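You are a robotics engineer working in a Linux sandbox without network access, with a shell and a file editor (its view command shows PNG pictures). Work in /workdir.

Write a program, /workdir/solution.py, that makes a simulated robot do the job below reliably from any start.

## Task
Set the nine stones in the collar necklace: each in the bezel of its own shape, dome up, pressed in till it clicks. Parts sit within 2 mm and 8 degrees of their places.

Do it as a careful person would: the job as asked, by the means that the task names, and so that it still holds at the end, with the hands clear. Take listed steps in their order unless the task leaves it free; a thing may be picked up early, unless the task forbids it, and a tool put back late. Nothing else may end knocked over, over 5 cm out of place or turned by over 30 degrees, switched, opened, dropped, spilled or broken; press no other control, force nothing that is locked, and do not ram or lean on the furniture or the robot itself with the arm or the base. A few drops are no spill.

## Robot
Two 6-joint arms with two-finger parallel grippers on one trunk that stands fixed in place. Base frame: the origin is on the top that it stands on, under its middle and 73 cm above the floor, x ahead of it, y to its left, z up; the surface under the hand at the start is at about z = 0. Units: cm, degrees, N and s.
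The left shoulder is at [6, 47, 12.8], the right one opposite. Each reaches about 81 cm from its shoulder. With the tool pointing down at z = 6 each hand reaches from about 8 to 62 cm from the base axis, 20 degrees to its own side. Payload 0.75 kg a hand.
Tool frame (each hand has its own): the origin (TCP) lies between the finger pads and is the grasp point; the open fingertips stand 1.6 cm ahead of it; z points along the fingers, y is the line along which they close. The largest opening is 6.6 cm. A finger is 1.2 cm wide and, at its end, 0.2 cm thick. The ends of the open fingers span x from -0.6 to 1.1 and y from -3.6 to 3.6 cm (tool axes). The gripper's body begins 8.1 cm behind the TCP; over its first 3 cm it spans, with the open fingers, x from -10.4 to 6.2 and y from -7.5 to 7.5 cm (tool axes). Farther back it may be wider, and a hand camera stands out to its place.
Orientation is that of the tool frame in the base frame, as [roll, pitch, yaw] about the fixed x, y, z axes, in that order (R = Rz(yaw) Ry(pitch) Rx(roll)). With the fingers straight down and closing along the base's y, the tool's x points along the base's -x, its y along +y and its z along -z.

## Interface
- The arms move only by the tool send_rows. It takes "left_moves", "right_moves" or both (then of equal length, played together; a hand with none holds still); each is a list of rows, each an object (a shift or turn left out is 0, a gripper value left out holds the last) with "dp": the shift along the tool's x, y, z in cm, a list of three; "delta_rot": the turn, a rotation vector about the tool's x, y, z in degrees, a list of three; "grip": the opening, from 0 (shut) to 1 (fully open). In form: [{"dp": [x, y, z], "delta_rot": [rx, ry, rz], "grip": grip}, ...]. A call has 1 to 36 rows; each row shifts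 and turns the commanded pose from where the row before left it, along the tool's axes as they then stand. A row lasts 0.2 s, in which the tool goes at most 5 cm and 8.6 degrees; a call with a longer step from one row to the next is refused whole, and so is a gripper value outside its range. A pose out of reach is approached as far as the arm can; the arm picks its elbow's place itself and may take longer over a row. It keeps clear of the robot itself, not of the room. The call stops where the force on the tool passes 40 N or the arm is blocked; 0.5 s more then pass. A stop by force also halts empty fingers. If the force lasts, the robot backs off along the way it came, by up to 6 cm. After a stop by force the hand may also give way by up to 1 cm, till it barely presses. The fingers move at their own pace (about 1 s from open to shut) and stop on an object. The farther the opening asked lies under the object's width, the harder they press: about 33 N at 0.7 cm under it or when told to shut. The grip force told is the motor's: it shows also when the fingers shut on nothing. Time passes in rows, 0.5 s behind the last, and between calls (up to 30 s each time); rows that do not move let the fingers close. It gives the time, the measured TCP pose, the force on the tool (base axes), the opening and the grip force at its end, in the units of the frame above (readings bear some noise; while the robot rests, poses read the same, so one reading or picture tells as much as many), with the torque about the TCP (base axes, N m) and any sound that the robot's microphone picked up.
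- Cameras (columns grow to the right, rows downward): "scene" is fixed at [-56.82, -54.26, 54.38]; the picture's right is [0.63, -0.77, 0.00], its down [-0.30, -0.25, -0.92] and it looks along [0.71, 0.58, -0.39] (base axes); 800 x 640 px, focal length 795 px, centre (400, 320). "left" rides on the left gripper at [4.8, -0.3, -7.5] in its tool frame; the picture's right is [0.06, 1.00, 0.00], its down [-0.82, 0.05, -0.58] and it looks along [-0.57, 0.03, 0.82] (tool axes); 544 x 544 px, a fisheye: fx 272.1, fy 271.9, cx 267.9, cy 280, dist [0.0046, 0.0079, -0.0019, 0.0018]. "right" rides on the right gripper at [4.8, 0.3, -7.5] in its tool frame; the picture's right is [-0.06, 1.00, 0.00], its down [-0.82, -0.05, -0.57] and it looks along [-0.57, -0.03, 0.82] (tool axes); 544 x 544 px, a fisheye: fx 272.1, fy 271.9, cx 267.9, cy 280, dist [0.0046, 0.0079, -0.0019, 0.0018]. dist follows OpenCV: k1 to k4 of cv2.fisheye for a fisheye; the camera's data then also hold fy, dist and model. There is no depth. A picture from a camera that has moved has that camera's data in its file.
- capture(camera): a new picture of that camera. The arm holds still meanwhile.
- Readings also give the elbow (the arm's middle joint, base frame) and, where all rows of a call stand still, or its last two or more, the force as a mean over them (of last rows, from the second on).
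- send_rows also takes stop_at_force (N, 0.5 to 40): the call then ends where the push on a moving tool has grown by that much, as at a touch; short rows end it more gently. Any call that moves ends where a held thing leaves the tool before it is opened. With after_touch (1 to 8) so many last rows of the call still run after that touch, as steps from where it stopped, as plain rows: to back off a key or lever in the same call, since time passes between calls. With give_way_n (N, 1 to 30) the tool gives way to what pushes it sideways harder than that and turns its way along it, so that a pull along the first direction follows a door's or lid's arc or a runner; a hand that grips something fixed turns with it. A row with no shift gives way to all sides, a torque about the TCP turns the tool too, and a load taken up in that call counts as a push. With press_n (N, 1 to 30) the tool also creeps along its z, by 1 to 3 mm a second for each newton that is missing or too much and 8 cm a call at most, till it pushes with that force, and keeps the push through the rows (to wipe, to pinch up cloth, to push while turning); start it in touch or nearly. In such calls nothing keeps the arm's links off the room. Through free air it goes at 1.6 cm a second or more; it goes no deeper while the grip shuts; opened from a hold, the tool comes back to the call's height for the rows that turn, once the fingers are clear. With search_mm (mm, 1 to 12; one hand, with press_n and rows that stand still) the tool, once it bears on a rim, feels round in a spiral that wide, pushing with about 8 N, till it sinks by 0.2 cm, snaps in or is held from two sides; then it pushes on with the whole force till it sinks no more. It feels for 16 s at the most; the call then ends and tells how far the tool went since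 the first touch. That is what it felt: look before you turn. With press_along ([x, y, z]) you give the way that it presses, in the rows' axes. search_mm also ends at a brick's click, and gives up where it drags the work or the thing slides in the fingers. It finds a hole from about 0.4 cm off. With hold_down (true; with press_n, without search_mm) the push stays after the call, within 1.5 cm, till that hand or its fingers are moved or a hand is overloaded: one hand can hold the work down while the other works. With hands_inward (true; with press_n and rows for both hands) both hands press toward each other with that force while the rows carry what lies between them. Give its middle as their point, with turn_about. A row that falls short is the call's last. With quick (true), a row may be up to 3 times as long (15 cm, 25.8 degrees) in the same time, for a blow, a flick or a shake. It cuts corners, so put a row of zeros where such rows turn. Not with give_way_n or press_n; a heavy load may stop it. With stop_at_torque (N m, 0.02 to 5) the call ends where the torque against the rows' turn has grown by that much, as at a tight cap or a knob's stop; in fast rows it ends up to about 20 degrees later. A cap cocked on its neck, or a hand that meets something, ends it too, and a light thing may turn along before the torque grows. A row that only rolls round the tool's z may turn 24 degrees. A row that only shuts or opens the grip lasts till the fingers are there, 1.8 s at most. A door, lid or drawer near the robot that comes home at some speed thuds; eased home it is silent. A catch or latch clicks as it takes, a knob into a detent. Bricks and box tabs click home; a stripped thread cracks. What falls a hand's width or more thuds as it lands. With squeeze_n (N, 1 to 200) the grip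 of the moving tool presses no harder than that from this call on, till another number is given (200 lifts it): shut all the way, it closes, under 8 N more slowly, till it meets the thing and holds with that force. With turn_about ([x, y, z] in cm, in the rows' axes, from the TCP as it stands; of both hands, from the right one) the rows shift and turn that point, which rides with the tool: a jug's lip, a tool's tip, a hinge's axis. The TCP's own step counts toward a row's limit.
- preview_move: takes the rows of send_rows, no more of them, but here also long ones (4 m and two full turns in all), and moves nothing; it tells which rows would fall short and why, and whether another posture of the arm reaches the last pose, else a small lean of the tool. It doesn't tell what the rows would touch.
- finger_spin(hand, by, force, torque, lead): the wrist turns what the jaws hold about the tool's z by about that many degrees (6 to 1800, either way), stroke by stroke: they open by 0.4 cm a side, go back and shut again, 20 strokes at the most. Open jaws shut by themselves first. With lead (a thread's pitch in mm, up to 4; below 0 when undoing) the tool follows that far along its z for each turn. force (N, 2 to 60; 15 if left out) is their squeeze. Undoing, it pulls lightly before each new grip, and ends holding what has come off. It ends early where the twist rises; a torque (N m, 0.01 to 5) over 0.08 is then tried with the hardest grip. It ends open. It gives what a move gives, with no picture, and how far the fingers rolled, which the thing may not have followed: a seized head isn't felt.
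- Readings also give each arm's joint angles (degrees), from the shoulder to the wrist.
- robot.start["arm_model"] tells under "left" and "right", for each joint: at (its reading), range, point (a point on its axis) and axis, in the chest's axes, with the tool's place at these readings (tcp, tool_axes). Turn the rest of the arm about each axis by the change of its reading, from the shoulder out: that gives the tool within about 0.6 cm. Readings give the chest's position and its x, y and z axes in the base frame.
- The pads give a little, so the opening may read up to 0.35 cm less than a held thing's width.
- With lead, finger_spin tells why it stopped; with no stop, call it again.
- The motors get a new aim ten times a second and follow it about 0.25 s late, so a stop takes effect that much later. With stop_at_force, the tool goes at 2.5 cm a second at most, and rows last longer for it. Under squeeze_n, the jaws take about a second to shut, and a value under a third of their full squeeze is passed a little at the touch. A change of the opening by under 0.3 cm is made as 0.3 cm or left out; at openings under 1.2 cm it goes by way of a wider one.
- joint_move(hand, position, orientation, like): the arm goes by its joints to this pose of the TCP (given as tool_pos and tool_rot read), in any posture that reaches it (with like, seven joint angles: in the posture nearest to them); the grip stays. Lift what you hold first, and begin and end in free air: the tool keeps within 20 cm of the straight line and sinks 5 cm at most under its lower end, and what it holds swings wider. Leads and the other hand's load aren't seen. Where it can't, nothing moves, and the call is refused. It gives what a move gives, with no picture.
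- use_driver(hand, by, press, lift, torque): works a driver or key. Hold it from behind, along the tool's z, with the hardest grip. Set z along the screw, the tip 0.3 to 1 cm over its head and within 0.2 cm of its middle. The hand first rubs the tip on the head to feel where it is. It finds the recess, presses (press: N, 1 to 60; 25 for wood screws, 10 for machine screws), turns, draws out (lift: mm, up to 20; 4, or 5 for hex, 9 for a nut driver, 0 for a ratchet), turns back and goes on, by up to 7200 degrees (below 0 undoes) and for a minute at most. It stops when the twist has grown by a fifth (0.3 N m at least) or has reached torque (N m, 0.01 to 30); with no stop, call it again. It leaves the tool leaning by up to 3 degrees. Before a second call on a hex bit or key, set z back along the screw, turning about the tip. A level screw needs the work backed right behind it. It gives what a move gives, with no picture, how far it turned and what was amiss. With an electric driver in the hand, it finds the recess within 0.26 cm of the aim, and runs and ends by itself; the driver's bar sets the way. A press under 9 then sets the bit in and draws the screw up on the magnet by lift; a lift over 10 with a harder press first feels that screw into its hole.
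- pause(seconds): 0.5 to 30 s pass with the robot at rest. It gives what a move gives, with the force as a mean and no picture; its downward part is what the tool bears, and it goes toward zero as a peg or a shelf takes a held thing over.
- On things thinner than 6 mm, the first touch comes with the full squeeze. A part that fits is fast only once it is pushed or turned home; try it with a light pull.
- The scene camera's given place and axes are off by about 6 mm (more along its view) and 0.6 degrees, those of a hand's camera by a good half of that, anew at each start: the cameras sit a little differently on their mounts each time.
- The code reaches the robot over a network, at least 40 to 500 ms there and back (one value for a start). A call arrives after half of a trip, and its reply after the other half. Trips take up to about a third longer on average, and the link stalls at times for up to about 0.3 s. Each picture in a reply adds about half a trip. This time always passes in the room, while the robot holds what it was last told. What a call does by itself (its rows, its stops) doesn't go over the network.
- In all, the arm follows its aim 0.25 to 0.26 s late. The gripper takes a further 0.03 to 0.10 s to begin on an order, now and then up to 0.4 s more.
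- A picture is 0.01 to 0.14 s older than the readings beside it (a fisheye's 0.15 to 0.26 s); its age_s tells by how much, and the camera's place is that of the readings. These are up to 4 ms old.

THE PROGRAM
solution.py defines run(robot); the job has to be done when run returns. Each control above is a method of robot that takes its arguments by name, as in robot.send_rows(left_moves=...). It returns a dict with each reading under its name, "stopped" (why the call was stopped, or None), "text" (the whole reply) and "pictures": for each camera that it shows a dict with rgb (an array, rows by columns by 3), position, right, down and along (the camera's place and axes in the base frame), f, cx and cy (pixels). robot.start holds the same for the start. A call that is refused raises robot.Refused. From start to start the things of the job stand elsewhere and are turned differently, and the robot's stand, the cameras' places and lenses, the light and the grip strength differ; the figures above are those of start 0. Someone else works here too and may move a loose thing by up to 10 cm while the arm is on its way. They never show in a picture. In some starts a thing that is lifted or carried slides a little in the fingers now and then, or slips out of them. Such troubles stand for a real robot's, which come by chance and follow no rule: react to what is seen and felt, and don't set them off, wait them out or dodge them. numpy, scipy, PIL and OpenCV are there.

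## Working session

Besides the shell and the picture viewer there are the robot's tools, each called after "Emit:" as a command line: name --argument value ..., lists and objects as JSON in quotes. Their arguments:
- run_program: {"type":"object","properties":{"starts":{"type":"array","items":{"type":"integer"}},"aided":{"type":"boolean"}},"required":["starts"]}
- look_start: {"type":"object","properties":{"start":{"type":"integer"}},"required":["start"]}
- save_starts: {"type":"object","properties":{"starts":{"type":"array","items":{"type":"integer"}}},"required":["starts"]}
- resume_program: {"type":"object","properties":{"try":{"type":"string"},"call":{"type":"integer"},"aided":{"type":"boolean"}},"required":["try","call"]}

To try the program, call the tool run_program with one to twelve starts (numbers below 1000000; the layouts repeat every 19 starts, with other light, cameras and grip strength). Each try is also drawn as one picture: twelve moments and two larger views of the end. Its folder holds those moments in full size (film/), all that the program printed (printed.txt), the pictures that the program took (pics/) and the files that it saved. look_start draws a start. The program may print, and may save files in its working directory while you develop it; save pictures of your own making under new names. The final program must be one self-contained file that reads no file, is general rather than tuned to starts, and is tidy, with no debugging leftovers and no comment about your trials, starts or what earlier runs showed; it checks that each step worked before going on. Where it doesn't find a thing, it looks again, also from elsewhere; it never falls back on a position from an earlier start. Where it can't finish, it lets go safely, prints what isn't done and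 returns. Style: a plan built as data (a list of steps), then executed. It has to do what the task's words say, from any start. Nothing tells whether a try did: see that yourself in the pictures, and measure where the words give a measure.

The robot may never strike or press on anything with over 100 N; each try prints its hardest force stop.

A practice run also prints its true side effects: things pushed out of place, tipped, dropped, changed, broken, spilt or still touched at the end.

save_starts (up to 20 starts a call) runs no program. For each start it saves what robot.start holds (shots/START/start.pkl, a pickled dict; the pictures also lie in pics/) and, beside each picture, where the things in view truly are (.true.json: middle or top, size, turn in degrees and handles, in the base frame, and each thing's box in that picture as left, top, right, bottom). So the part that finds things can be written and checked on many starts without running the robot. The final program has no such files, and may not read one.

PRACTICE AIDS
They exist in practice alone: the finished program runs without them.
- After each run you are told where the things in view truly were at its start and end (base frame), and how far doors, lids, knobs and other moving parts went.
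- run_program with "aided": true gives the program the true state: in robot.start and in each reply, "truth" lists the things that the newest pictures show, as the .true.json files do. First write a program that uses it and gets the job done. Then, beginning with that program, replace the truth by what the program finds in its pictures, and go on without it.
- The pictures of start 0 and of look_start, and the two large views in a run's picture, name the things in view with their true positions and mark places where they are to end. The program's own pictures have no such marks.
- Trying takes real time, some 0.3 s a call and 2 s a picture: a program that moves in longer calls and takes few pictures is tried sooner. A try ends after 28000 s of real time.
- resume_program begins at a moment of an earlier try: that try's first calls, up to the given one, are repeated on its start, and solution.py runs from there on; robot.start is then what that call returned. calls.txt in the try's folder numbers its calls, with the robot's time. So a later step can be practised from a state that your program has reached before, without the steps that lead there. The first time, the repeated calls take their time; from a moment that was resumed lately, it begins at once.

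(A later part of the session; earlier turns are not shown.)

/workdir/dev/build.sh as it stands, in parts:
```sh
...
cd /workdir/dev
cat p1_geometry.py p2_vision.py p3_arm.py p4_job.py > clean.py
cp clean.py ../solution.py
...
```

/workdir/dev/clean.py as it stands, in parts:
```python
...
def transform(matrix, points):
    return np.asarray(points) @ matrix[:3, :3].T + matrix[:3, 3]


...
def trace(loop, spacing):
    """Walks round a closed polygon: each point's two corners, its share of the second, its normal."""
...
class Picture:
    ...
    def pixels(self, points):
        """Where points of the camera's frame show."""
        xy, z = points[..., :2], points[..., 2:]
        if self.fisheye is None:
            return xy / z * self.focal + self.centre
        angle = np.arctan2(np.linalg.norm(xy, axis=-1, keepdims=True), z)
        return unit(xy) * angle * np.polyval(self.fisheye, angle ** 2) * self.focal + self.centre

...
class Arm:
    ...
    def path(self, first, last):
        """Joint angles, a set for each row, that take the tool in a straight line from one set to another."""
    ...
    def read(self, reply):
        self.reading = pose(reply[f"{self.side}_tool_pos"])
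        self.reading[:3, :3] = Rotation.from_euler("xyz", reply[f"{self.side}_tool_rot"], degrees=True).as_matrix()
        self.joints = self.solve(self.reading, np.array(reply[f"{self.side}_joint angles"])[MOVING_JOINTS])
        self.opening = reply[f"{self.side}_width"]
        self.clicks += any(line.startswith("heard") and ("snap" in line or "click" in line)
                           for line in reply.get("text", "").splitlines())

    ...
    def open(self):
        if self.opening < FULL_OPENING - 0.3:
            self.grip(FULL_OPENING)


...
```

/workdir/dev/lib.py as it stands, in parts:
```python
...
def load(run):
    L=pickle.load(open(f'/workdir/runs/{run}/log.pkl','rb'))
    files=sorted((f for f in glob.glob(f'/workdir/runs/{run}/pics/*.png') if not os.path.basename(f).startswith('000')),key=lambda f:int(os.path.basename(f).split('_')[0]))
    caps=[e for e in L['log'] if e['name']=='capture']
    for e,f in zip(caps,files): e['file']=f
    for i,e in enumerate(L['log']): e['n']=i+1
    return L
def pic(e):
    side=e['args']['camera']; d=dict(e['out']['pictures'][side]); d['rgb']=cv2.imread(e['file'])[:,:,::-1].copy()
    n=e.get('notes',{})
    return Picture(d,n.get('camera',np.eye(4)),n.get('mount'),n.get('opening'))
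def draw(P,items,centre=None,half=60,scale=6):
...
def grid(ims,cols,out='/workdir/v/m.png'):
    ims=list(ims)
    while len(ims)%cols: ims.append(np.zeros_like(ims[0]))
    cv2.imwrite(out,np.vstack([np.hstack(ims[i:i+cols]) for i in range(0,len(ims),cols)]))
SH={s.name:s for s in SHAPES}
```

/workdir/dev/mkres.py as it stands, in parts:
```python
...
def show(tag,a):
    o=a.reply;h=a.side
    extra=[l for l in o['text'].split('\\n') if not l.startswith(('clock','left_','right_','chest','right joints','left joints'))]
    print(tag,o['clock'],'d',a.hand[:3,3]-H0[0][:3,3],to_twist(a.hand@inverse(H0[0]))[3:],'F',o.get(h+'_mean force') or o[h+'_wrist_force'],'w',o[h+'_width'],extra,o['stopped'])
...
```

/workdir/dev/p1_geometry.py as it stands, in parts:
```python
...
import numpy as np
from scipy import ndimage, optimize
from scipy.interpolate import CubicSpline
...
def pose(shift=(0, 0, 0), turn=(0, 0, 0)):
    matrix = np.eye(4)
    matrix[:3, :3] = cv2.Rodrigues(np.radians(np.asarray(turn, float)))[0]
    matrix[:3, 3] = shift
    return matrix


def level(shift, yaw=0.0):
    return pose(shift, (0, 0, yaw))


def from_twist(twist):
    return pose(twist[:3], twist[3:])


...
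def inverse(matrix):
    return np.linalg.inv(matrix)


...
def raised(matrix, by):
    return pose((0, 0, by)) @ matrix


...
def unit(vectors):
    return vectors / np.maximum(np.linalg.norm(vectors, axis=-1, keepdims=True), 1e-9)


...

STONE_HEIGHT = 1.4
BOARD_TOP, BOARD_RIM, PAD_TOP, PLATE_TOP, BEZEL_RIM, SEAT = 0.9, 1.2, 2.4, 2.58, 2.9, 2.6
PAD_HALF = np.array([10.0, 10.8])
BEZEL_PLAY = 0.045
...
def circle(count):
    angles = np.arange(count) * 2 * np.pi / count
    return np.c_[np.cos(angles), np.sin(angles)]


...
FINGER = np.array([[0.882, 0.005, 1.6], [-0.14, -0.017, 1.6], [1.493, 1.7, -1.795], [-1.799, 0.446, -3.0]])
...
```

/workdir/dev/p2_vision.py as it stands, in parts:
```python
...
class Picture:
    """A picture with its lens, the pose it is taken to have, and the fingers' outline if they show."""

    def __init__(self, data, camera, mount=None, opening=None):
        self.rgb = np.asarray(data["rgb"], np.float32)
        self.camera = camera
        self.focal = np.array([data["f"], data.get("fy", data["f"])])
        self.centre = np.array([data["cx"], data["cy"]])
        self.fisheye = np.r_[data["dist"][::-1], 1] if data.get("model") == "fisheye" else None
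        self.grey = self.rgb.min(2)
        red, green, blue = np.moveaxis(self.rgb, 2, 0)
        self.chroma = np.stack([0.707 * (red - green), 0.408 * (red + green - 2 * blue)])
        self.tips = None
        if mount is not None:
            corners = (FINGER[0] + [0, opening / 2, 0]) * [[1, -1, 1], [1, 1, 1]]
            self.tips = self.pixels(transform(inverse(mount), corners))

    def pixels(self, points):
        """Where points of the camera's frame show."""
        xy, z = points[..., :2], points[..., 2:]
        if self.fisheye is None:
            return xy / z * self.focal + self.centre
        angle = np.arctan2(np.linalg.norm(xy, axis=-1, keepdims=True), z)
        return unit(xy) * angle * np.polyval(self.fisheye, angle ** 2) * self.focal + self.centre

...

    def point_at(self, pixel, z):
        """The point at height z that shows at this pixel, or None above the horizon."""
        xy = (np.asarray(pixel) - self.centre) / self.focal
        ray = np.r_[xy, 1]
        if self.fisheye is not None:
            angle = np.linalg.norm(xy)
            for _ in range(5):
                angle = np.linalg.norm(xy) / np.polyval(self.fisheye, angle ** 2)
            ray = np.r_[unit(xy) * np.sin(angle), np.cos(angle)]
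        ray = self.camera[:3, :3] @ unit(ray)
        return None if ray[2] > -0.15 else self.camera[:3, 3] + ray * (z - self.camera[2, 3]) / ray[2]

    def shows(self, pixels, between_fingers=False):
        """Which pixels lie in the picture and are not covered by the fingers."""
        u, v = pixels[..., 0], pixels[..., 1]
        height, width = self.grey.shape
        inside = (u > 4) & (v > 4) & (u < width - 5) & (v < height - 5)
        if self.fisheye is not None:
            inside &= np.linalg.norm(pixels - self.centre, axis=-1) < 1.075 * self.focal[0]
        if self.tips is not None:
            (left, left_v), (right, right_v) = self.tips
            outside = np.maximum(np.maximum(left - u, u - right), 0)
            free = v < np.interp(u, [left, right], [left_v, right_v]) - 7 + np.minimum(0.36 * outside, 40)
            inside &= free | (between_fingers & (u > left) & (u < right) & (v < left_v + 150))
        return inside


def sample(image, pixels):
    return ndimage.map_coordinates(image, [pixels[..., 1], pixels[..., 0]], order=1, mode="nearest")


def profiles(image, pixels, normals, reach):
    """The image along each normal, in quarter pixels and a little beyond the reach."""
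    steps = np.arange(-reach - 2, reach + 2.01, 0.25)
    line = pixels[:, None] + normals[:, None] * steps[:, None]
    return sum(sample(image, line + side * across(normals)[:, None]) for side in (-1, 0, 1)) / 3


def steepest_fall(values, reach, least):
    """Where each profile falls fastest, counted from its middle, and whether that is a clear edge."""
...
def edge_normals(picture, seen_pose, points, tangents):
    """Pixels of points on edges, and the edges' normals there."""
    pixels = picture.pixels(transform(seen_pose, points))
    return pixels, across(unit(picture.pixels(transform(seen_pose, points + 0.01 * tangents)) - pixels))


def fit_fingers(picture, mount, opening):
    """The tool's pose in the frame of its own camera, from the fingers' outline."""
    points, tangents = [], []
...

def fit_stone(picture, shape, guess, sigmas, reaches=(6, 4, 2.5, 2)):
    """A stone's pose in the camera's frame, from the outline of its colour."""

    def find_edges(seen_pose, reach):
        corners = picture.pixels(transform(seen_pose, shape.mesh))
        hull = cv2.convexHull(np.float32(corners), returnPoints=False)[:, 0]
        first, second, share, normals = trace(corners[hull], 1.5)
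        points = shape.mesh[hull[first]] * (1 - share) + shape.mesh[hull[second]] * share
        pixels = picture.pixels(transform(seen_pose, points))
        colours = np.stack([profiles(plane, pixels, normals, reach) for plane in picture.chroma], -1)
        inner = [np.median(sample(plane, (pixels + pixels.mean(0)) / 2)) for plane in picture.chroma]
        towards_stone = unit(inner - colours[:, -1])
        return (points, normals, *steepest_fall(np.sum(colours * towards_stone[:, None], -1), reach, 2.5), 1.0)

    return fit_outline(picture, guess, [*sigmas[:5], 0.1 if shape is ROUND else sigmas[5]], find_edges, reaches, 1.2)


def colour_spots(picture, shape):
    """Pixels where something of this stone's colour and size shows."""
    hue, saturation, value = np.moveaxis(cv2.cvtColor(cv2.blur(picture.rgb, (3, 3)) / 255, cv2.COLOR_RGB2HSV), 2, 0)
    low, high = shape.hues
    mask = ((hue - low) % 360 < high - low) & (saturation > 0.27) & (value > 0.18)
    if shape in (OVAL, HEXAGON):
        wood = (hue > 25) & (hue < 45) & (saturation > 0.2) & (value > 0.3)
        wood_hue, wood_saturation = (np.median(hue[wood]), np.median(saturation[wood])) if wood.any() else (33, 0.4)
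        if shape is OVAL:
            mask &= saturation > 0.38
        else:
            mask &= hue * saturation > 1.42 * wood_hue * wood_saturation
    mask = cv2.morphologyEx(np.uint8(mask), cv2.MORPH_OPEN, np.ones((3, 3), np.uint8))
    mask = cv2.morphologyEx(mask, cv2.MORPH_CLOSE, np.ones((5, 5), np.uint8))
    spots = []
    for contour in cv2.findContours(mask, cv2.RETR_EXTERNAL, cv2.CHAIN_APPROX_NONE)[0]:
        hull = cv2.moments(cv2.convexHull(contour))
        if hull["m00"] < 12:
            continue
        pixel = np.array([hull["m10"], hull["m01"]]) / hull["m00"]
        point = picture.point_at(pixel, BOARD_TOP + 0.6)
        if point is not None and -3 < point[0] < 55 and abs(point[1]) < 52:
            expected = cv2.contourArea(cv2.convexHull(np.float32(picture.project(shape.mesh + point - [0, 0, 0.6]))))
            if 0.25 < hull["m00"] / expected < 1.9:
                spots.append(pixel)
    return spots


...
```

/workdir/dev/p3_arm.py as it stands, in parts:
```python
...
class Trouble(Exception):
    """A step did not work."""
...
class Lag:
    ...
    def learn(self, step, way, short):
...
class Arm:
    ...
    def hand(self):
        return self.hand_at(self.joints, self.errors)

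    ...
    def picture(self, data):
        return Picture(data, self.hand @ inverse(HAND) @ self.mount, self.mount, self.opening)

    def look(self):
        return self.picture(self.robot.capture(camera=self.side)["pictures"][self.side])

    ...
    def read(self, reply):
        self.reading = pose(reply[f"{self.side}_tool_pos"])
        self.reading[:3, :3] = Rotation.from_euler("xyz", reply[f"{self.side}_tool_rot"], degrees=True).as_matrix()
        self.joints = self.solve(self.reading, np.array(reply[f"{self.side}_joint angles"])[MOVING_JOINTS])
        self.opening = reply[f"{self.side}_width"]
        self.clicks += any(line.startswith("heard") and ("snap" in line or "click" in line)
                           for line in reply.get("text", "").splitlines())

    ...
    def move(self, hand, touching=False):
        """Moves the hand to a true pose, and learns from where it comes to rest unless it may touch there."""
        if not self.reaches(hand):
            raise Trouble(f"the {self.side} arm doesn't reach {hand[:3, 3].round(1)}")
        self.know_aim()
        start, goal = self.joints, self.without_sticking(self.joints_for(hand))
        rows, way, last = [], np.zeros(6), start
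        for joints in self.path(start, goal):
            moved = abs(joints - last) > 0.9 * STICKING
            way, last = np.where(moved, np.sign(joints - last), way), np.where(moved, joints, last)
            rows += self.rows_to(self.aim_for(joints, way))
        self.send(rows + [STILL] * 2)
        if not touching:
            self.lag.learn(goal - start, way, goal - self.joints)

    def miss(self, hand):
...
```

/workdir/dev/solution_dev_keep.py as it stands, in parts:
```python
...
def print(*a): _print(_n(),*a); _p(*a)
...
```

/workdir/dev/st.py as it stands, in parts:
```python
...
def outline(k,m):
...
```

```bash
cd /workdir; sed -n '/STEP pick_up/,$p' runs/019_start2/trace.txt | head -40 | cut -c1-220; python3 - <<'E'
exec(open('/workdir/dev/lib.py').read())
L=load('019_start2')
for n in (35,36,37):
    e=L['log'][n-1]; print(n,e['name'],len(e['args'].get('right_moves',[])),e['out'].get('right_tool_pos'),e['out'].get('right_width'),e['out']['text'][:200])
print(L['log'][36]['args'])
E
```

```text
#24 t=41 STEP pick_up  teardrop right [ 20.78 -16.57   0.9 ] bezel 0
   #27 t=44 r move [ 20.78 -16.57   5.8 ] -1 err [-0.1   0.08  0.1  -0.03  0.31  0.05] F [ 2.3  6.6 -0.2] w 6.6
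   #28 t=44 measure_stone teardrop match 1.00 [ 20.82 -16.57   0.91   0.     0.    34.75]
   #29 t=46 r grip 3.61 moved [ 0.1  -0.11  0.01] w 3.6 0.1
   #32 t=49 r move [ 20.45 -16.83   4.8 ] 35 err [ 0.05 -0.05 -0.05 -0.23 -0.11 -0.27] F [-0.3  1.   2.7] w 3.6
   #33 t=50 r move [ 20.45 -16.83   2.66] 35 err [-0.01 -0.08 -0.02 -0.28 -0.11 -0.28] F [0.8 0.2 1.8] w 3.6
   #34 t=52 r move [ 20.45 -16.83   1.31] 35 err [-0.04  0.08  0.05  0.15  0.2  -0.13] F [0.1 0.5 2.7] w 3.6
   #35 t=53 r grip 0.00 moved [ 0.02 -0.04 -0.02] w 2.48 32.5
    held [ 0.44  0.   -0.43  0.    0.    0.  ]
#35 t=53 STEP carry  teardrop right [ 20.82 -16.57   0.91] bezel 0
   #37 TEXT ['stopped in row 6 (right hand): the held thing left the tool; the commanded pose is now the measured one'] stopped in row 6 (right hand): the held thing left the tool; the commanded pose is now the measured 
Setback: the right arm didn't finish its move (stopped in row 6 (right hand): the held thing left the tool; the commanded pose is now the measured one).
#37 t=55 STEP set_aside  teardrop right [ 20.82 -16.57   0.91] bezel 0
   #38 t=56 r grip 0.00 moved [0. 0. 0.] w 0.0 25.6
#38 t=56 STEP find_stones 
   #39 t=57 r grip 6.60 moved [-0.  0. -0.] w 6.58 0.0
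   #43 t=67 r move [ 24. -20.  27.] 180 err [ 0.09  0.18 -0.01  0.34 -0.37  0.71] F [-3.  -3.9 -3.6] w 6.58
    necklace [21.89  4.92  0.    0.    0.   -2.79] loose [('o', [15.4, -13.3, 0.9]), ('s', [30.0, -12.9, 0.9]), ('h', [19.7, -11.5, 0.9]), ('r', [13.4, -16.7, 0.9]), ('o', [31.4, 24.5, 0.9]), ('r', [26.8, 22.5, 0.9]), ('
#44 t=67 STEP pick_up  teardrop right [ 19.28 -16.95   0.9 ] bezel 0
   #47 t=70 r move [ 19.28 -16.95   5.8 ] -179 err [-0.01 -0.01 -0.09 -0.15  0.16  0.53] F [0.6 0.3 2.8] w 6.58
   #48 t=70 measure_stone teardrop match 1.00 [ 19.34 -16.8    0.89   0.     0.    12.15]
   #49 t=72 r grip 3.61 moved [-0.04 -0.05 -0.09] w 3.58 0.1
   #52 t=80 r move [ 18.9 -16.9   4.8] 12 err [-0.14 -0.11 -0.08  0.13 -0.21 -0.54] F [ 1.3  3.8 -1.6] w 3.58
   #53 t=81 r move [ 18.9  -16.9    2.64] 12 err [ 0.02  0.    0.06  0.15 -0.16 -0.35] F [-0.9  1.1  2.2] w 3.58
   #54 t=82 r move [ 18.9  -16.9    1.29] 12 err [ 0.03  0.02 -0.02  0.19 -0.21 -0.39] F [0.3 0.6 2.7] w 3.58
   #55 t=84 r grip 0.00 moved [-0.03 -0.08 -0.05] w 2.48 33.0
    held [ 0.45  0.   -0.33  0.    0.    0.  ]
#55 t=84 STEP carry  teardrop right [ 19.34 -16.8    0.89] bezel 0
   #57 t=85 r move [ 18.91 -16.95   5.4 ] 12 err [ 0.01  0.   -0.11 -0.3   0.04 -0.09] F [ 0.3  0.3 -4.9] w 2.48
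   #58 t=88 r move [15.62  5.23  5.33] -3 err [-0.06 -0.03 -0.1   0.2   0.34  0.55] F [-1.3 -9.7 -0.8] w 2.48
   #59 t=88 fit_stone teardrop match 1.00 vs guess [ 0.05 -0.   -0.03 -1.05  0.84  2.48] world [16.06  5.18  4.87 -0.83  1.2   0.24]
   #59 t=88 r calib pts 422 match 0.94 pred miss [ 0.02  0.04  0.03 -0.02  0.14  0.03]
    held [ 0.51  0.   -0.35 -1.04  0.92  2.5 ]
#59 t=88 STEP lower_in  teardrop right [ 19.34 -16.8    0.89] bezel 0
   #60 t=90 r move [15.56  5.25  4.04] -5 err [-0.1  -0.05 -0.   -0.18  0.26  0.35] F [ 2.6  9.8 -0.7] w 2.48
   #61 t=91 r move [15.56  5.25  3.44] -5 err [-0.03 -0.01 -0.02 -0.1   0.06  0.18] F [-0.1  0.5  1.8] w 2.48
   #62 t=93 r touch [15.56  5.25  2.86] -5 err [ 0.02 -0.01  0.22  0.09 -0.05  0.2 ] F [0.6 2.3 5.7] w 2.48
   #63 t=94 r grip 3.18 moved [0.   0.01 0.01] w 3.17 0.1
   #64 t=96 r move [15.59  5.25  4.29] -5 err [ 0.09 -0.01  0.01 -0.03 -0.21  0.05] F [-0.2  0.5 -2.7] w 3.17
   #65 t=97 r move [15.68  5.24  5.8 ] -5 err [ 0.03  0.06  0.04  0.09 -0.13 -0.07] F [ 0.   0.7 -3.1] w 3.17
35 send_rows 1 [21.85, -17.75, 2.99] 2.48 clock: 52.9
left_tool_pos: [31.18, 46.75, 21.51]
left_tool_rot: [-179.7, 0.2, -179.9]
left_wrist_force: [-0.7, 1.2, -1.0]
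left_mean force: [-1.39, 0.09, -0.49]
left_ft_torque: [-0.01, -0.08, -0.04]
le
36 preview_move 2 None None every row is in reach
37 send_rows 6 [21.87, -17.57, 7.03] 0.0 clock: 54.8
left_tool_pos: [31.19, 46.75, 21.51]
left_tool_rot: [-179.7, 0.2, -179.8]
left_wrist_force: [-1.7, -0.6, -0.7]
left_mean force: [-0.98, 0.07, -0.32]
left_ft_torque: [0.0, -0.01, -0.04]
lef
{'right_moves': [{'dp': [0.5530685284724113, -0.5063551964663056, -1.6156587318938151], 'delta_rot': [0.8422584611962355, 1.5709669631314411, -0.38703385585351935]}, {'dp': [-0.011134109814413762, -0.05527048281009783, -1.3619071345833555], 'delta_rot': [0.03767437061699381, -0.005063043432508174, -0.06488486235872708]}, {'dp': [-0.012787005397548512, -0.05536616870019273, -1.3616676490932855], 'delta_rot': [0.037208351143738265, -0.005675973505151767, -0.0650565971406363]}, {'dp': [-0.007029025581603676, -0.027824233989178992, -0.6806833341574823], 'delta_rot': [0.018420268643368022, -0.0030780446522007715, -0.032588958459283966]}, {'dp': [0, 0, 0]}, {'dp': [0, 0, 0]}]}
```

```bash
cd /workdir/dev; cat > r6.py <<'E'
exec(open('/workdir/dev/lib.py').read())
ims=[]
for run in sys.argv[1:]:
    L=load(run)
    tr=open(f'/workdir/runs/{run}/trace.txt').read()
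    prev=None
    for e in L['log']:
        if e['name']=='capture' and e['tag']=='pick_up':
            P=pic(e)
            for f in e.get('fits',[]):
                sh=SH[f[0]]; px=P.pixels(transform(f[2],sh.mesh))
                w=P.camera@f[2]
                if f[3]<0.78:
                    im=draw(P,[(px,(0,255,0),'hull')],px.mean(0),40,3)
                    cv2.putText(im,f"{run[9:]} #{e['n']} {f[0][:3]} {f[3]:.2f}",(2,14),0,0.5,(255,255,255),1); ims.append(im)
grid(ims,6)
E
python3 r6.py 019_start8 019_start18 019_start2
```

```text
(no output)
```

View /workdir/v/m.png

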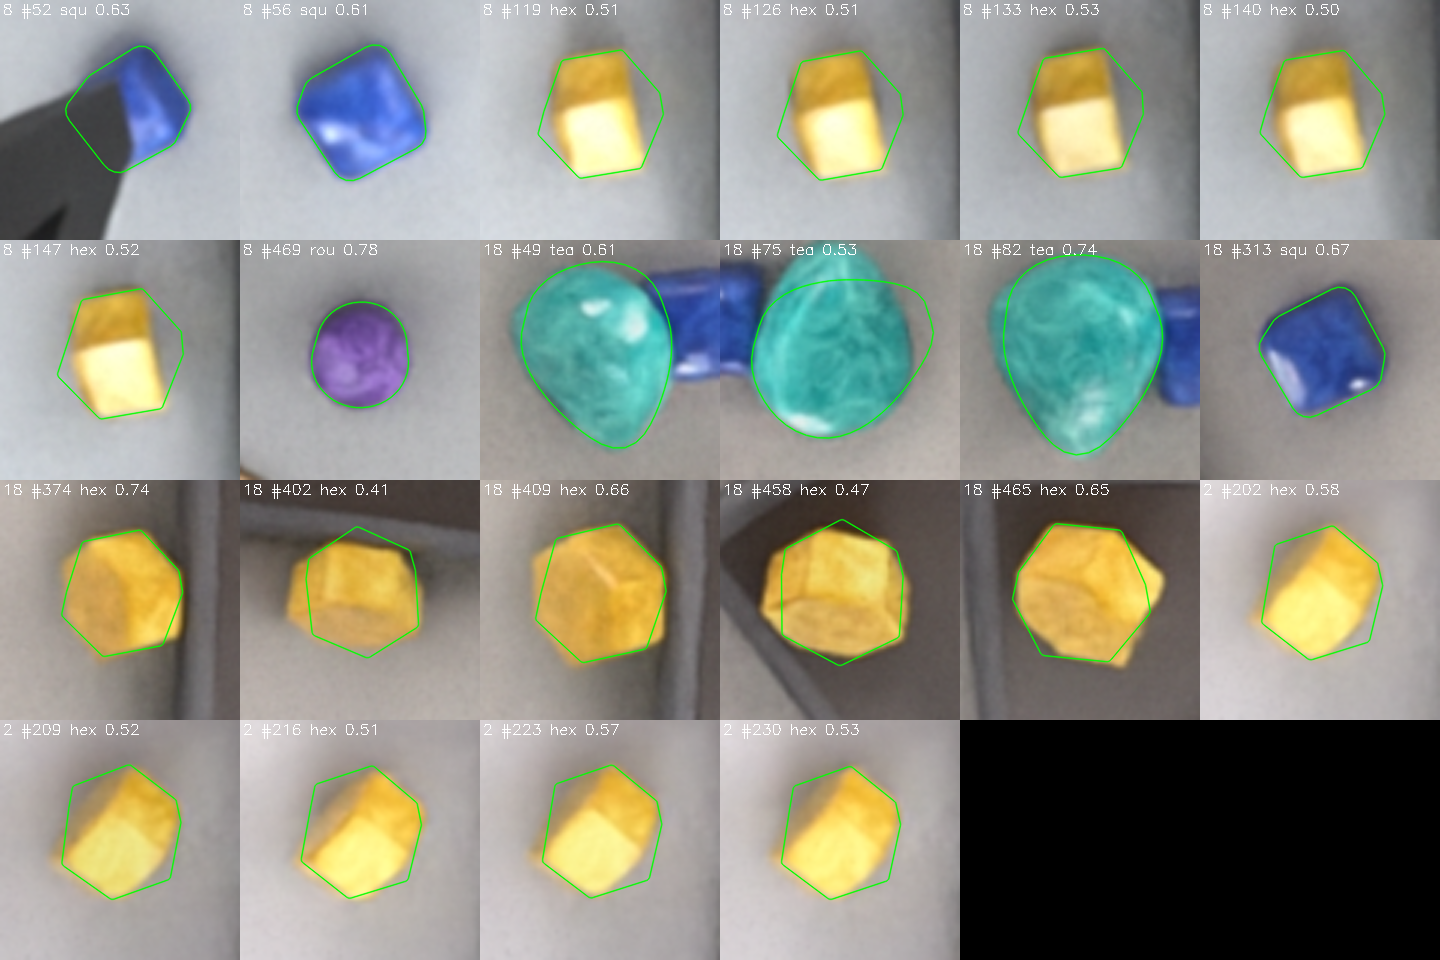

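```bash
cd /workdir; awk '/^#39 /,/^#76 /' runs/019_start18/trace.txt | cut -c1-200 | tail -32; echo ......; awk '/^#178 /,/^#251 /' runs/019_start18/trace.txt | cut -c1-200 | grep -v " move " | head -50;  echo ......; awk '/^#364 /,/^#402 /' runs/019_start18/trace.txt | cut -c1-200 | tail -32
```

```text
   #696 t=938 l touch [25.7  12.64  2.82] -168 err [-0.05 -0.04  0.14 -0.14  0.16 -0.04] F [-1.  -0.6  5.7] w 1.54
   #697 t=939 l grip 2.24 moved [ 0.05  0.05 -0.22] w 2.25 0.0
   #698 t=940 l move [25.7  12.65  3.94] -168 err [ 0.01 -0.06  0.04 -0.41 -0.03  0.03] F [-0.6 -0.4 -3.2] w 2.25
   #699 t=942 l move [25.71 12.59  5.8 ] -168 err [ 0.04 -0.06 -0.04  0.07  0.07 -0.02] F [ 0.4 -0.8 -3.6] w 2.25
#699 t=942 STEP check_seat  round left [29.09 25.1   0.89] bezel 7
   #700 t=942 l calib pts 144 match 0.97 pred miss [-0.   -0.08  0.06 -0.21 -0.02 -0.06]
   #700 t=942 fit_stone round match 0.95 vs guess [ 0.06 -0.02 -0.    0.86 -5.01  0.  ] world [25.75 12.65  2.66  0.94 -5.02 -2.81]
#700 t=942 STEP press  round left [29.09 25.1   0.89] bezel 7
   #701 t=943 l grip 0.00 moved [ 0.08 -0.11  0.23] w 0.0 22.4
   #704 t=945 l move [25.69 12.61  5.8 ] -168 err [-0.01  0.02 -0.03 -0.22  0.21  0.01] F [ 0.7 -1.2  3.2] w 0.0
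   #705 t=947 l move [25.69 12.61  5.  ] -168 err [ 0.   -0.01  0.06 -0.2   0.09 -0.14] F [ 0.8 -0.3  1.7] w 0.0
   #706 t=948 l move [25.69 12.61  4.4 ] -168 err [-0.02  0.05 -0.13 -0.09  0.08 -0.19] F [-0.1 -0.2  2.9] w 0.0
   #707 t=950 l move [25.69 12.61  5.  ] -168 err [-0.07 -0.01 -0.04 -0.15 -0.2  -0.23] F [ 0.7  0.4 -3.5] w 0.0
   #708 t=951 l move [25.69 12.61  4.4 ] -168 err [ 0.16  0.15 -0.06  0.24 -0.05  0.1 ] F [-0.9 -0.3  1.5] w 0.0
   #709 t=953 l move [25.69 12.61  5.  ] -168 err [-0.   -0.05  0.06 -0.07 -0.08 -0.14] F [ 0.9  0.7 -3.7] w 0.0
   #710 t=954 l move [25.69 12.61  4.4 ] -168 err [-0.06  0.01  0.05  0.04 -0.08 -0.2 ] F [-0.5 -0.7  2.2] w 0.0
   #711 t=956 l touch [25.69 12.61  4.  ] -168 err [-0.03 -0.01  0.1  -0.04 -0.21 -0.18] F [-0.2 -0.6  2.7] w 0.0
   #712 t=958 l push 8 err [-0.06  0.04 -0.02  0.15 -0.07 -0.08] F [-0.98  0.88 11.52]
   #713 TEXT ['heard: snap'] None
   #713 t=959 l push 20 err [-0.05  0.04 -0.12  0.13  0.02 -0.07] F [ 1.1  -2.18 22.28]
   #714 t=961 l push 0 err [-0.05  0.05 -0.17  0.12  0.12  0.03] F [ 1.3  -2.15 -1.53]
   #715 t=963 l move [25.69 12.61  4.9 ] -168 err [-0.04  0.04  0.01 -0.18 -0.    0.07] F [-0.4 -0.3 -3.1] w 0.0
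   #716 t=964 l move [25.69 12.61  5.8 ] -168 err [ 0.   -0.01 -0.01 -0.21  0.11 -0.09] F [-0.4  0.5 -4.1] w 0.0
#716 t=964 STEP inspect 
   #717 t=966 l grip 6.60 moved [ 0.09 -0.06  0.33] w 6.55 0.1
   #719 t=968 l move [24.55 12.15 10.  ] 180 err [ 0.06  0.1  -0.06 -0.05 -0.01  0.43] F [ 0.   0.1 -3.3] w 6.55
    necklace [22.55  5.15  0.    0.    0.   -2.86] loose [('h', [14.3, -3.1, 2.4])]
   #722 t=972 l move [32. 47. 20.] 180 err [ 0.22  0.11 -0.18  0.07  0.19  0.21] F [-4.  -0.5 -3.3] w 6.55
Not done: a oval bezel; its stone hasn't clicked.
Not done: a hexagonal bezel; it is empty.
7 of 9 stones are set.
wall 1447 in pictures 435 n 55 in moves 983 clock 972.1
......
#178 t=257 STEP set_aside  oval right [18.89 -9.37  0.9 ] bezel 2
   #179 t=258 r grip 0.00 moved [-0.05 -0.05 -0.03] w 0.0 23.3
   #180 t=259 r grip 0.70 moved [ 0.1  -0.02 -0.02] w 0.6 0.0
#183 t=263 STEP find_stones 
   #184 t=265 r grip 6.60 moved [0.08 0.11 0.05] w 6.55 0.1
    necklace [22.55  5.15  0.    0.    0.   -2.86] loose [('o', [22.9, 18.4, 0.9]), ('s', [23.9, -11.0, 0.9]), ('h', [16.8, 23.3, 0.9]), ('h', [29.6, -10.6, 0.9]), ('r', [13.3, -7.8, 0.9]), ('r', [29.
#187 t=270 STEP pick_up  oval right [15.86 -4.16  2.4 ] bezel 2
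   #191 t=274 measure_stone oval match 0.84 [ 16.18  -4.33   2.38   0.     0.   125.41]
   #192 t=276 r grip 2.80 moved [-0.02  0.15 -0.02] w 2.76 0.0
   #198 t=283 r grip 0.00 moved [-0.04  0.01 -0.03] w 1.66 33.7
    held [ 0.    0.   -0.37  0.    0.    0.  ]
#198 t=283 STEP carry  oval right [16.18 -4.33  2.38] bezel 2
   #203 t=294 fit_stone oval match 0.85 vs guess [ 0.13  0.02  0.15 -0.19  0.53  8.51] world [17.79  2.19  5.17 -0.17  0.74  5.52]
   #203 t=294 r calib pts 407 match 0.89 pred miss [ 0.01 -0.04  0.   -0.07 -0.04 -0.05]
    held [ 0.13  0.   -0.21 -0.25  0.5   8.47]
#203 t=294 STEP lower_in  oval right [16.18 -4.33  2.38] bezel 2
   #212 t=308 r touch [17.6   2.19  2.73] -11 err [-0.   -0.12  0.4  -0.17 -0.01  0.17] F [-0.3 -1.   9.5] w 1.66
   #213 t=309 r grip 2.36 moved [ 0.01  0.11 -0.36] w 2.35 0.0
#215 t=312 STEP check_seat  oval right [16.18 -4.33  2.38] bezel 2
   #216 t=312 r calib pts 396 match 0.93 pred miss [ 0.01 -0.02 -0.02 -0.03 -0.14  0.01]
   #216 t=312 fit_stone oval match 0.96 vs guess [-0.18 -0.14 -0.01 -5.    3.27  6.85] world [17.55  2.05  2.72 -4.88  3.53  3.98]
#216 t=312 STEP press  oval right [16.18 -4.33  2.38] bezel 2
   #217 t=314 r grip 0.00 moved [0.01 0.09 0.18] w 0.0 25.7
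   #225 t=323 r touch [17.73  2.17  4.  ] -11 err [-0.01 -0.07  0.07  0.01  0.01 -0.23] F [0.4 1.2 0.9] w 0.0
   #226 t=325 r push 8 err [ 0.02 -0.06 -0.08  0.13  0.1  -0.32] F [ 1.09  1.54 12.67]
   #227 t=327 r push 20 err [ 0.03 -0.06 -0.09  0.01  0.02 -0.32] F [-0.86 -1.59 21.07]
   #228 t=329 r push 26 err [ 0.03 -0.06 -0.1   0.01  0.02 -0.32] F [-0.26 -0.83 28.46]
   #229 t=330 r push 32 err [ 0.04 -0.07 -0.11 -0.    0.02 -0.12] F [-1.39 -4.3  30.95]
   #230 t=332 r push 0 err [-0.01 -0.11 -0.1  -0.08  0.13 -0.13] F [-0.16 -1.58 -1.08]
Setback: a oval stone didn't click.
#232 t=335 STEP return_to_bezel  oval right [16.18 -4.33  2.38] bezel 2
   #233 t=337 r grip 6.60 moved [0.01 0.15 0.16] w 6.55 0.0
#236 t=339 STEP check_seat  oval right [16.18 -4.33  2.38] bezel 2
   #237 t=339 r calib pts 377 match 0.91 pred miss [-0.   -0.02 -0.02 -0.11 -0.09 -0.03]
   #237 t=339 fit_stone oval match 0.87 vs guess [-0.21 -0.13 -0.03 -3.88  4.28  5.75] world [17.53  2.06  2.7  -3.66  4.46  2.93]
#237 t=339 STEP press  oval right [16.18 -4.33  2.38] bezel 2
   #238 t=341 r grip 0.00 moved [-0.11 -0.05 -0.15] w 0.0 25.4
   #244 t=347 r touch [17.73  2.17  4.  ] -12 err [-0.04  0.   -0.   -0.09  0.22  0.04] F [-0.1  2.   8.9] w 0.0
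   #245 t=349 r push 8 err [-0.06 -0.04 -0.07 -0.19  0.23  0.05] F [-1.25 -2.19  9.77]
   #246 t=351 r push 20 err [-0.04 -0.04 -0.09 -0.12  0.02  0.15] F [-0.73 -1.9  20.76]
   #247 t=353 r push 26 err [-0.04 -0.04 -0.1  -0.12  0.02  0.15] F [-1.57 -2.13 27.45]
   #248 t=355 r push 32 err [-0.01 -0.11 -0.09 -0.14 -0.08  0.16] F [ 0.11  3.2  36.84]
   #249 t=356 r push 0 err [-0.09 -0.21 -0.1  -0.41  0.17  0.26] F [-0.86 -3.24 -1.52]
Setback: a oval stone didn't click.
#251 t=360 STEP return_to_bezel  oval right [16.18 -4.33  2.38] bezel 2
......
    necklace [22.55  5.15  0.    0.    0.   -2.86] loose [('o', [22.9, 18.4, 0.9]), ('h', [16.8, 23.3, 0.9]), ('r', [13.3, -7.8, 0.9]), ('r', [29.0, 24.8, 0.9]), ('s', [21.5, 25.3, 0.9]), ('h', [21.5,
#370 t=517 STEP pick_up  hexagonal right [21.53 -6.25  0.9 ] bezel 6
   #373 t=521 r move [21.53 -6.25  5.8 ] 180 err [-0.27 -0.07 -0.16 -0.18 -0.15  0.3 ] F [-1.5 -6.4  0.4] w 6.6
   #374 t=521 measure_stone hexagonal match 0.74 [21.41 -6.61  0.9   0.    0.    8.51]
   #375 t=522 r grip 2.90 moved [ 0.02  0.13 -0.02] w 2.9 0.0
   #378 t=527 r move [21.41 -6.61  4.8 ] 99 err [-0.1  -0.11  0.09 -0.06 -0.02  0.24] F [ 1.4  3.8 -1.2] w 2.9
   #379 t=528 r move [21.41 -6.61  2.65] 99 err [-0.04  0.04  0.1   0.03 -0.05 -0.28] F [-0.1  0.3  3.4] w 2.9
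   #380 t=530 r move [21.41 -6.61  1.3 ] 99 err [ 0.01  0.06  1.06  0.6  -0.32 -0.21] F [-2.8 -4.5 20.1] w 2.82
   #381 t=531 r move [21.41 -6.61  1.9 ] 99 err [ 0.03  0.17  0.48  0.48 -0.25 -0.22] F [-4.1 -9.1 10.5] w 2.86
   #382 t=533 r move [21.41 -6.61  1.3 ] 99 err [ 0.05  0.18  1.06  0.7  -0.31 -0.21] F [-4.1 -5.6 22.6] w 2.83
   #383 t=534 r move [21.41 -6.61  1.9 ] 99 err [ 0.04  0.18  0.47  0.68 -0.21 -0.21] F [-1.3 -6.  15.4] w 2.83
   #384 t=536 r move [21.41 -6.61  1.3 ] 99 err [ 0.08  0.19  1.05  0.83 -0.49 -0.2 ] F [-2.6 -5.9 27.2] w 2.81
   #385 t=537 r move [21.41 -6.61  1.9 ] 99 err [ 0.08  0.22  0.47  0.48 -0.25 -0.13] F [ -6.9 -13.   19.2] w 2.81
   #386 t=539 r move [21.41 -6.61  1.3 ] 99 err [ 0.1   0.22  1.04  0.83 -0.48 -0.1 ] F [ -4.5 -10.   27.2] w 2.81
   #387 t=540 r move [21.41 -6.61  1.9 ] 99 err [ 0.09  0.23  0.46  0.77 -0.19 -0.11] F [-5.7 -9.3 18.7] w 2.83
   #388 t=542 r move [21.41 -6.61  1.3 ] 99 err [ 0.12  0.23  1.04  0.88 -0.27 -0.1 ] F [-3.1 -7.3 32.8] w 2.77
   #389 t=543 r move [21.41 -6.61  1.9 ] 99 err [ 0.09  0.23  0.45  0.78 -0.29 -0.01] F [-4.3 -8.7 21.9] w 2.86
   #390 t=545 r move [21.41 -6.61  1.3 ] 99 err [ 0.12  0.25  1.04  0.9  -0.37 -0.  ] F [-4.6 -8.8 33.9] w 2.81
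   #391 t=546 r move [21.41 -6.61  1.9 ] 99 err [ 0.11  0.25  0.44  0.9  -0.37 -0.  ] F [-2.7 -3.6 26.2] w 2.83
   #392 t=548 r move [21.41 -6.61  1.3 ] 99 err [ 0.13  0.26  1.03  0.89 -0.36  0.1 ] F [-5.1 -8.7 34.2] w 2.81
Setback: the right hand didn't get to [21.4 -6.6  1.3].
   #393 TEXT ['stopped in row 1 (right hand): the force on the tool passed its limit at 47 N (the readings are from after the stop); the commanded pose is now the measured one'] stopped in row 1 (righ
Setback: the right arm didn't finish its move (stopped in row 1 (right hand): the force on the tool passed its limit at 47 N (the readings are from after the stop); the commanded pose is now the measu
   #394 t=550 r grip 3.95 moved [0.04 0.09 0.  ] w 4.0 0.1
   #396 t=552 r move [21.28 -6.29  3.59] 99 err [ 0.08  0.03 -0.85 -0.28 -0.17  0.05] F [ 1.6  1.5 -3.8] w 4.0
   #397 t=553 r move [21.35 -6.26  5.8 ] 99 err [ 0.07  0.09 -0.47  0.05 -0.09 -0.03] F [ 0.1  0.6 -3.6] w 4.0
#397 t=553 STEP pick_up  hexagonal right [21.41 -6.61  0.9 ] bezel 6
   #398 t=555 r grip 6.60 moved [0.02 0.07 0.14] w 6.6 0.2
   #401 t=556 r move [21.41 -6.61  5.8 ] 99 err [ 0.01  0.23 -0.15  0.39 -0.28 -0.15] F [ 0.3  1.6 -2.5] w 6.6
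   #402 t=556 measure_stone hexagonal match 0.41 [21.51 -6.49  0.91  0.    0.   10.15]
Setback: a hexagonal stone isn't where it was.
#402 t=556 STEP find_stones 
```

View /workdir/runs/019_start18/film.png

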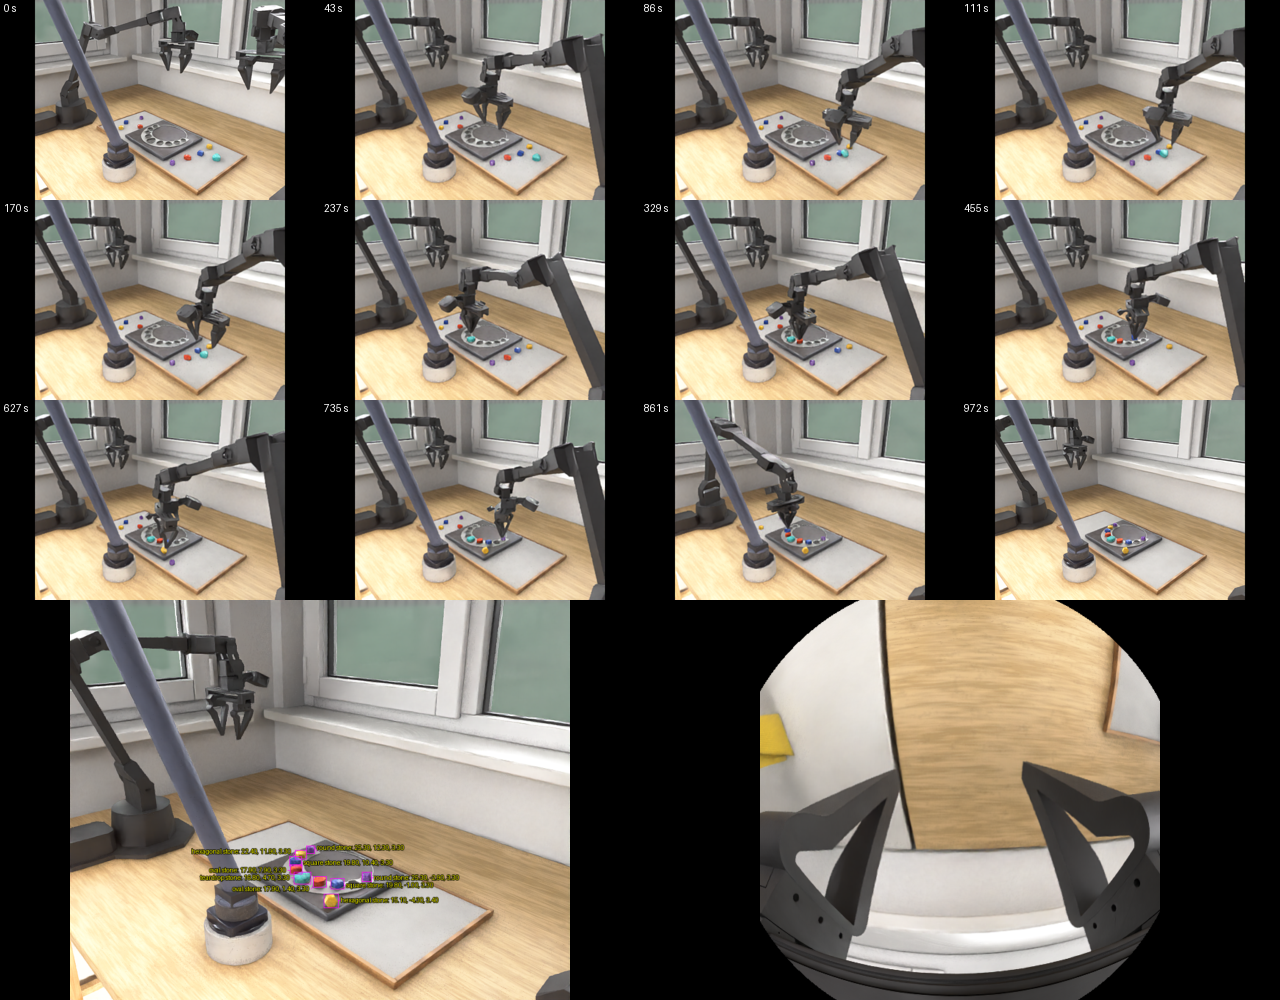

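```bash
cd /workdir/dev; cat > r7.py <<'E'
exec(open('/workdir/dev/lib.py').read())
R=[]
for r in sorted(glob.glob('/workdir/runs/01[5679]_*')):
    if not os.path.exists(r+'/log.pkl'): continue
    L=pickle.load(open(r+'/log.pkl','rb'))
    for i,e in enumerate(L['log']):
        n=e.get('notes',{})
        if 'target' in n and not n['touching']:
            s=n['side']; o=e['out']
            R.append((os.path.basename(r),i+1,e['tag'],n['hand'][2,3]-n['target'][2,3],o[s+'_wrist_force'][2],(o.get(s+'_mean force') or [0,0,np.nan])[2],n['target'][2,3]))
A=np.array([r[3:] for r in R]); print(len(A),np.nanpercentile(A,[0,1,50,99,99.9,100],axis=0))
for r in R:
    if (r[3]>0.45 or r[4]>7) and not r[0].startswith('019_start18'): print(r[:3],np.array(r[3:]))
E
python3 r7.py | cut -c1-150 | head -70
```

```text
6018 [[-1.32 -6.6  -5.16  0.38]
 [-0.26 -4.9  -4.36  1.28]
 [ 0.01 -0.2  -0.37  4.9 ]
 [ 0.27  4.65  3.71 27.  ]
 [ 1.03 27.2  26.94 27.  ]
 [ 1.06 34.2  34.62 27.  ]]
('016_start6', 288, 'pick_up') [0.01 9.3  7.09 1.29]
('016_start6', 290, 'pick_up') [ 0.02 10.2   7.47  1.29]
```

```bash
cd /workdir/dev; mkdir -p old/v19; cp p1_geometry.py p2_vision.py p3_arm.py p4_job.py old/v19/; cat > ed.py <<'E'
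def edit(f,pairs):
    s=open(f).read()
    for a,b in pairs:
        assert s.count(a)==1,(f,a,s.count(a))
        s=s.replace(a,b)
    open(f,'w').write(s)
E
python3 - <<'E'
from ed import edit
edit('p1_geometry.py',[("from scipy import ndimage, optimize","from scipy import linalg, ndimage, optimize"),
("STONE_HEIGHT = 1.4\n","STONE_HEIGHT = 1.4\nSTONE_MIDDLE = np.array([0, 0, 0.65])\n"),
("""def from_twist(twist):""","""def leaning(angle):
    return pose(turn=(0, angle, 0))


def from_twist(twist):""")])
edit('p2_vision.py',[("""    def point_at(self, pixel, z):
        \"\"\"The point at height z that shows at this pixel, or None above the horizon.\"\"\"
        xy = (np.asarray(pixel) - self.centre) / self.focal
        ray = np.r_[xy, 1]
        if self.fisheye is not None:
            angle = np.linalg.norm(xy)
            for _ in range(5):
                angle = np.linalg.norm(xy) / np.polyval(self.fisheye, angle ** 2)
            ray = np.r_[unit(xy) * np.sin(angle), np.cos(angle)]
        ray = self.camera[:3, :3] @ unit(ray)
""","""    def rays(self, pixels):
        \"\"\"The directions in which these pixels look.\"\"\"
        xy = (np.asarray(pixels) - self.centre) / self.focal
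        radius = angle = np.linalg.norm(xy, axis=1, keepdims=True)
        for _ in range(5):
            angle = radius / np.polyval(self.lens, angle ** 2)
        return np.c_[unit(xy) * np.sin(angle), np.cos(angle)] @ self.camera[:3, :3].T

    def point_at(self, pixel, z):
        \"\"\"The point at height z that shows at this pixel, or None above the horizon.\"\"\"
        ray = self.rays([pixel])[0]
"""),
("""    \"\"\"A picture with its lens, the pose it is taken to have, and the fingers' outline if they show.\"\"\"

    def __init__(self, data, camera, mount=None, opening=None):""","""    \"\"\"A hand camera's picture, with its fisheye lens, the pose it is taken to have, and where the fingertips show.\"\"\"

    def __init__(self, data, camera, mount, opening):"""),
("""data.get("fy", data["f"])""","""data["fy"]"""),
("""        self.fisheye = np.r_[data["dist"][::-1], 1] if data.get("model") == "fisheye" else None
""","""        self.lens = np.r_[data["dist"][::-1], 1]
"""),
("""        self.tips = None
        if mount is not None:
            corners = (FINGER[0] + [0, opening / 2, 0]) * [[1, -1, 1], [1, 1, 1]]
            self.tips = self.pixels(transform(inverse(mount), corners))
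""","""        corners = (FINGER[0] + [0, opening / 2, 0]) * [[1, -1, 1], [1, 1, 1]]
        self.tips = self.pixels(transform(inverse(mount), corners))
"""),
("""        if self.fisheye is None:
            return xy / z * self.focal + self.centre
""",""),("np.polyval(self.fisheye, angle ** 2) * self.focal","np.polyval(self.lens, angle ** 2) * self.focal"),
("""        if self.fisheye is not None:
            inside &= np.linalg.norm(pixels - self.centre, axis=-1) < 1.075 * self.focal[0]
        if self.tips is not None:
            (left, left_v), (right, right_v) = self.tips
            outside = np.maximum(np.maximum(left - u, u - right), 0)
            free = v < np.interp(u, [left, right], [left_v, right_v]) - 7 + np.minimum(0.36 * outside, 40)
            inside &= free | (between_fingers & (u > left) & (u < right) & (v < left_v + 150))
        return inside
""","""        inside &= np.linalg.norm(pixels - self.centre, axis=-1) < 1.075 * self.focal[0]
        (left, left_v), (right, right_v) = self.tips
        outside = np.maximum(np.maximum(left - u, u - right), 0)
        free = v < np.interp(u, [left, right], [left_v, right_v]) - 7 + np.minimum(0.36 * outside, 40)
        return inside & (free | (between_fingers & (u > left) & (u < right) & (v < left_v + 150)))
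"""),
("""def fit_stone(picture,""","""def colour_edges(picture, pixels, normals, reach):
    \"\"\"Along the normals of a stone's rough outline: where its colour ends, and whether that is a clear edge.\"\"\"
    colours = np.stack([profiles(plane, pixels, normals, reach) for plane in picture.chroma], -1)
    inner = [np.median(sample(plane, (pixels + pixels.mean(0)) / 2)) for plane in picture.chroma]
    towards_stone = unit(inner - colours[:, -1])
    return steepest_fall(np.sum(colours * towards_stone[:, None], -1), reach, 2.5)


def fit_stone(picture,"""),
("""        pixels = picture.pixels(transform(seen_pose, points))
        colours = np.stack([profiles(plane, pixels, normals, reach) for plane in picture.chroma], -1)
        inner = [np.median(sample(plane, (pixels + pixels.mean(0)) / 2)) for plane in picture.chroma]
        towards_stone = unit(inner - colours[:, -1])
        return (points, normals, *steepest_fall(np.sum(colours * towards_stone[:, None], -1), reach, 2.5), 1.0)
""","""        pixels = picture.pixels(transform(seen_pose, points))
        return (points, normals, *colour_edges(picture, pixels, normals, reach), 1.0)
"""),
("""def colour_spots(picture, shape):
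    \"\"\"Pixels where something of this stone's colour and size shows.\"\"\"""","""@dataclass
class Spot:
    pixel: np.ndarray  # its middle
    outline: np.ndarray


def colour_spots(picture, shape):
    \"\"\"Where something of this stone's colour and size shows.\"\"\""""),
("""        hull = cv2.moments(cv2.convexHull(contour))
""","""        outline = cv2.convexHull(contour)
        hull = cv2.moments(outline)
"""),
("spots.append(pixel)","spots.append(Spot(pixel, outline[:, 0] * 1.0))"),
])
s=open('p2_vision.py').read()
s=s.rstrip('\n')+'''


def touching_planes(picture, spot):
    """The outward normals of planes that go through the camera and touch a stone all round."""
    first, second, share, normals = trace(spot.outline, 1.0)
    pixels = spot.outline[first] * (1 - share) + spot.outline[second] * share
    offsets, found = colour_edges(picture, pixels, normals, 4)
    rays = picture.rays(pixels + normals * ndimage.median_filter(offsets * found, 5, mode="wrap")[:, None])
    middle = unit(rays.mean(0))
    sideways = circle(36) @ linalg.null_space([middle]).T
    return unit(sideways - np.max(rays @ sideways.T / (rays @ middle)[:, None], axis=0)[:, None] * middle)


def survey_stone(shape, views):
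    """The pose of a stone that may lie any way, and how far its outline is off, from (picture, spot) pairs."""
    planes = np.array([touching_planes(*view) for view in views])
    depths = np.array([normals @ picture.camera[:3, 3] for normals, (picture, _) in zip(planes, views)])
    planes = planes.reshape(-1, 3)
    shift_forgiven = np.eye(36) - 0.8 * circle(36) @ circle(36).T / 18  # no camera's place is known exactly

    def gaps(place):
        return np.max(transform(place, shape.mesh) @ planes.T, axis=0) - depths.ravel()

    def misses(place):
        return (gaps(place).reshape(depths.shape) @ shift_forgiven).ravel()

    def misfit(place):
        return np.minimum(abs(misses(place)), 0.1).mean()

    def refined(start):
        twist = optimize.least_squares(lambda twist: misses(start @ from_twist(twist)), np.zeros(6), loss="cauchy",
                                       f_scale=0.04, x_scale=[1, 1, 1, 50, 50, 50], max_nfev=25).x
        return start @ from_twist(twist)

    fits = []
    for tilt in range(0, 181, 30):
        turns = [level((0, 0, 0), yaw) @ leaning(tilt) @ level((0, 0, 0), spin)
                 for yaw in range(0, 360, 20) for spin in range(0, shape.period, 15)]
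        starts = [pose(-np.linalg.lstsq(planes, gaps(turn), rcond=None)[0]) @ turn for turn in turns]
        fits += map(refined, sorted(starts, key=misfit)[:4])
    best = min(fits, key=misfit)
    return best, misfit(best)

'''
open('p2_vision.py','w').write(s+'\n')
edit('p3_arm.py',[("""        if not touching:
            self.lag.learn(goal - start, way, goal - self.joints)
""","""        if touching:
            return
        if self.upward_force > 8 and self.hand[2, 3] > hand[2, 3] + 0.3:
            self.move(raised(self.hand, 0.4), touching=True)
            raise Trouble(f"the {self.side} hand came down on something")
        self.lag.learn(goal - start, way, goal - self.joints)
"""),
("""        self.opening = reply[f"{self.side}_width"]
""","""        self.opening = reply[f"{self.side}_width"]
        self.upward_force = reply[f"{self.side}_wrist_force"][2]
""")])
E
grep -n "^class Job" -B32 p4_job.py | head -50
```

```text
12-LOOKOUTS = ((24, 20, 27), (36, 24, 24), (14, 24, 24), (28, 4, 19), (40, 10, 16))  # for the left hand
13-PARKED = (32, 47, 20)
14-SHOULDER_ROOM = 17.0  # the open hand needs this much
15-FREE_SPOTS = ((-7.8, -8.6), (-7.8, 8.6), (2.5, -2.5), (2.5, 2.5))  # on the pad, in the necklace's frame
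16-MOST_SETBACKS = 6  # for one bezel or one arm
17-MOST_PLANS = 80
18-
19-
20-@dataclass(eq=False)
21-class Stone:
22-    shape: Shape
23-    pose: np.ndarray
24-
25-
26-@dataclass(eq=False)
27-class Order:
28-    """A stone on its way to its bezel, or to a free spot first."""
29-    stone: Stone
30-    bezel: Bezel
31-    arm: Arm
32-    spot: np.ndarray = None
33-    held: np.ndarray = None  # the stone's pose in the hand's frame
34-    width: float = None  # the opening that is read while it is held
35-    clicks: int = None  # how many the arm had heard before the stone went in
36-
37-
38-def outside_box(points, frame, half):
39-    """Level distance of points from a rectangle, below zero inside it."""
40-    beyond = abs(transform(inverse(frame), points)[:, :2]) - half
41-    return np.linalg.norm(np.maximum(beyond, 0), axis=1) + np.minimum(beyond.max(1), 0)
42-
43-
44:class Job:
```

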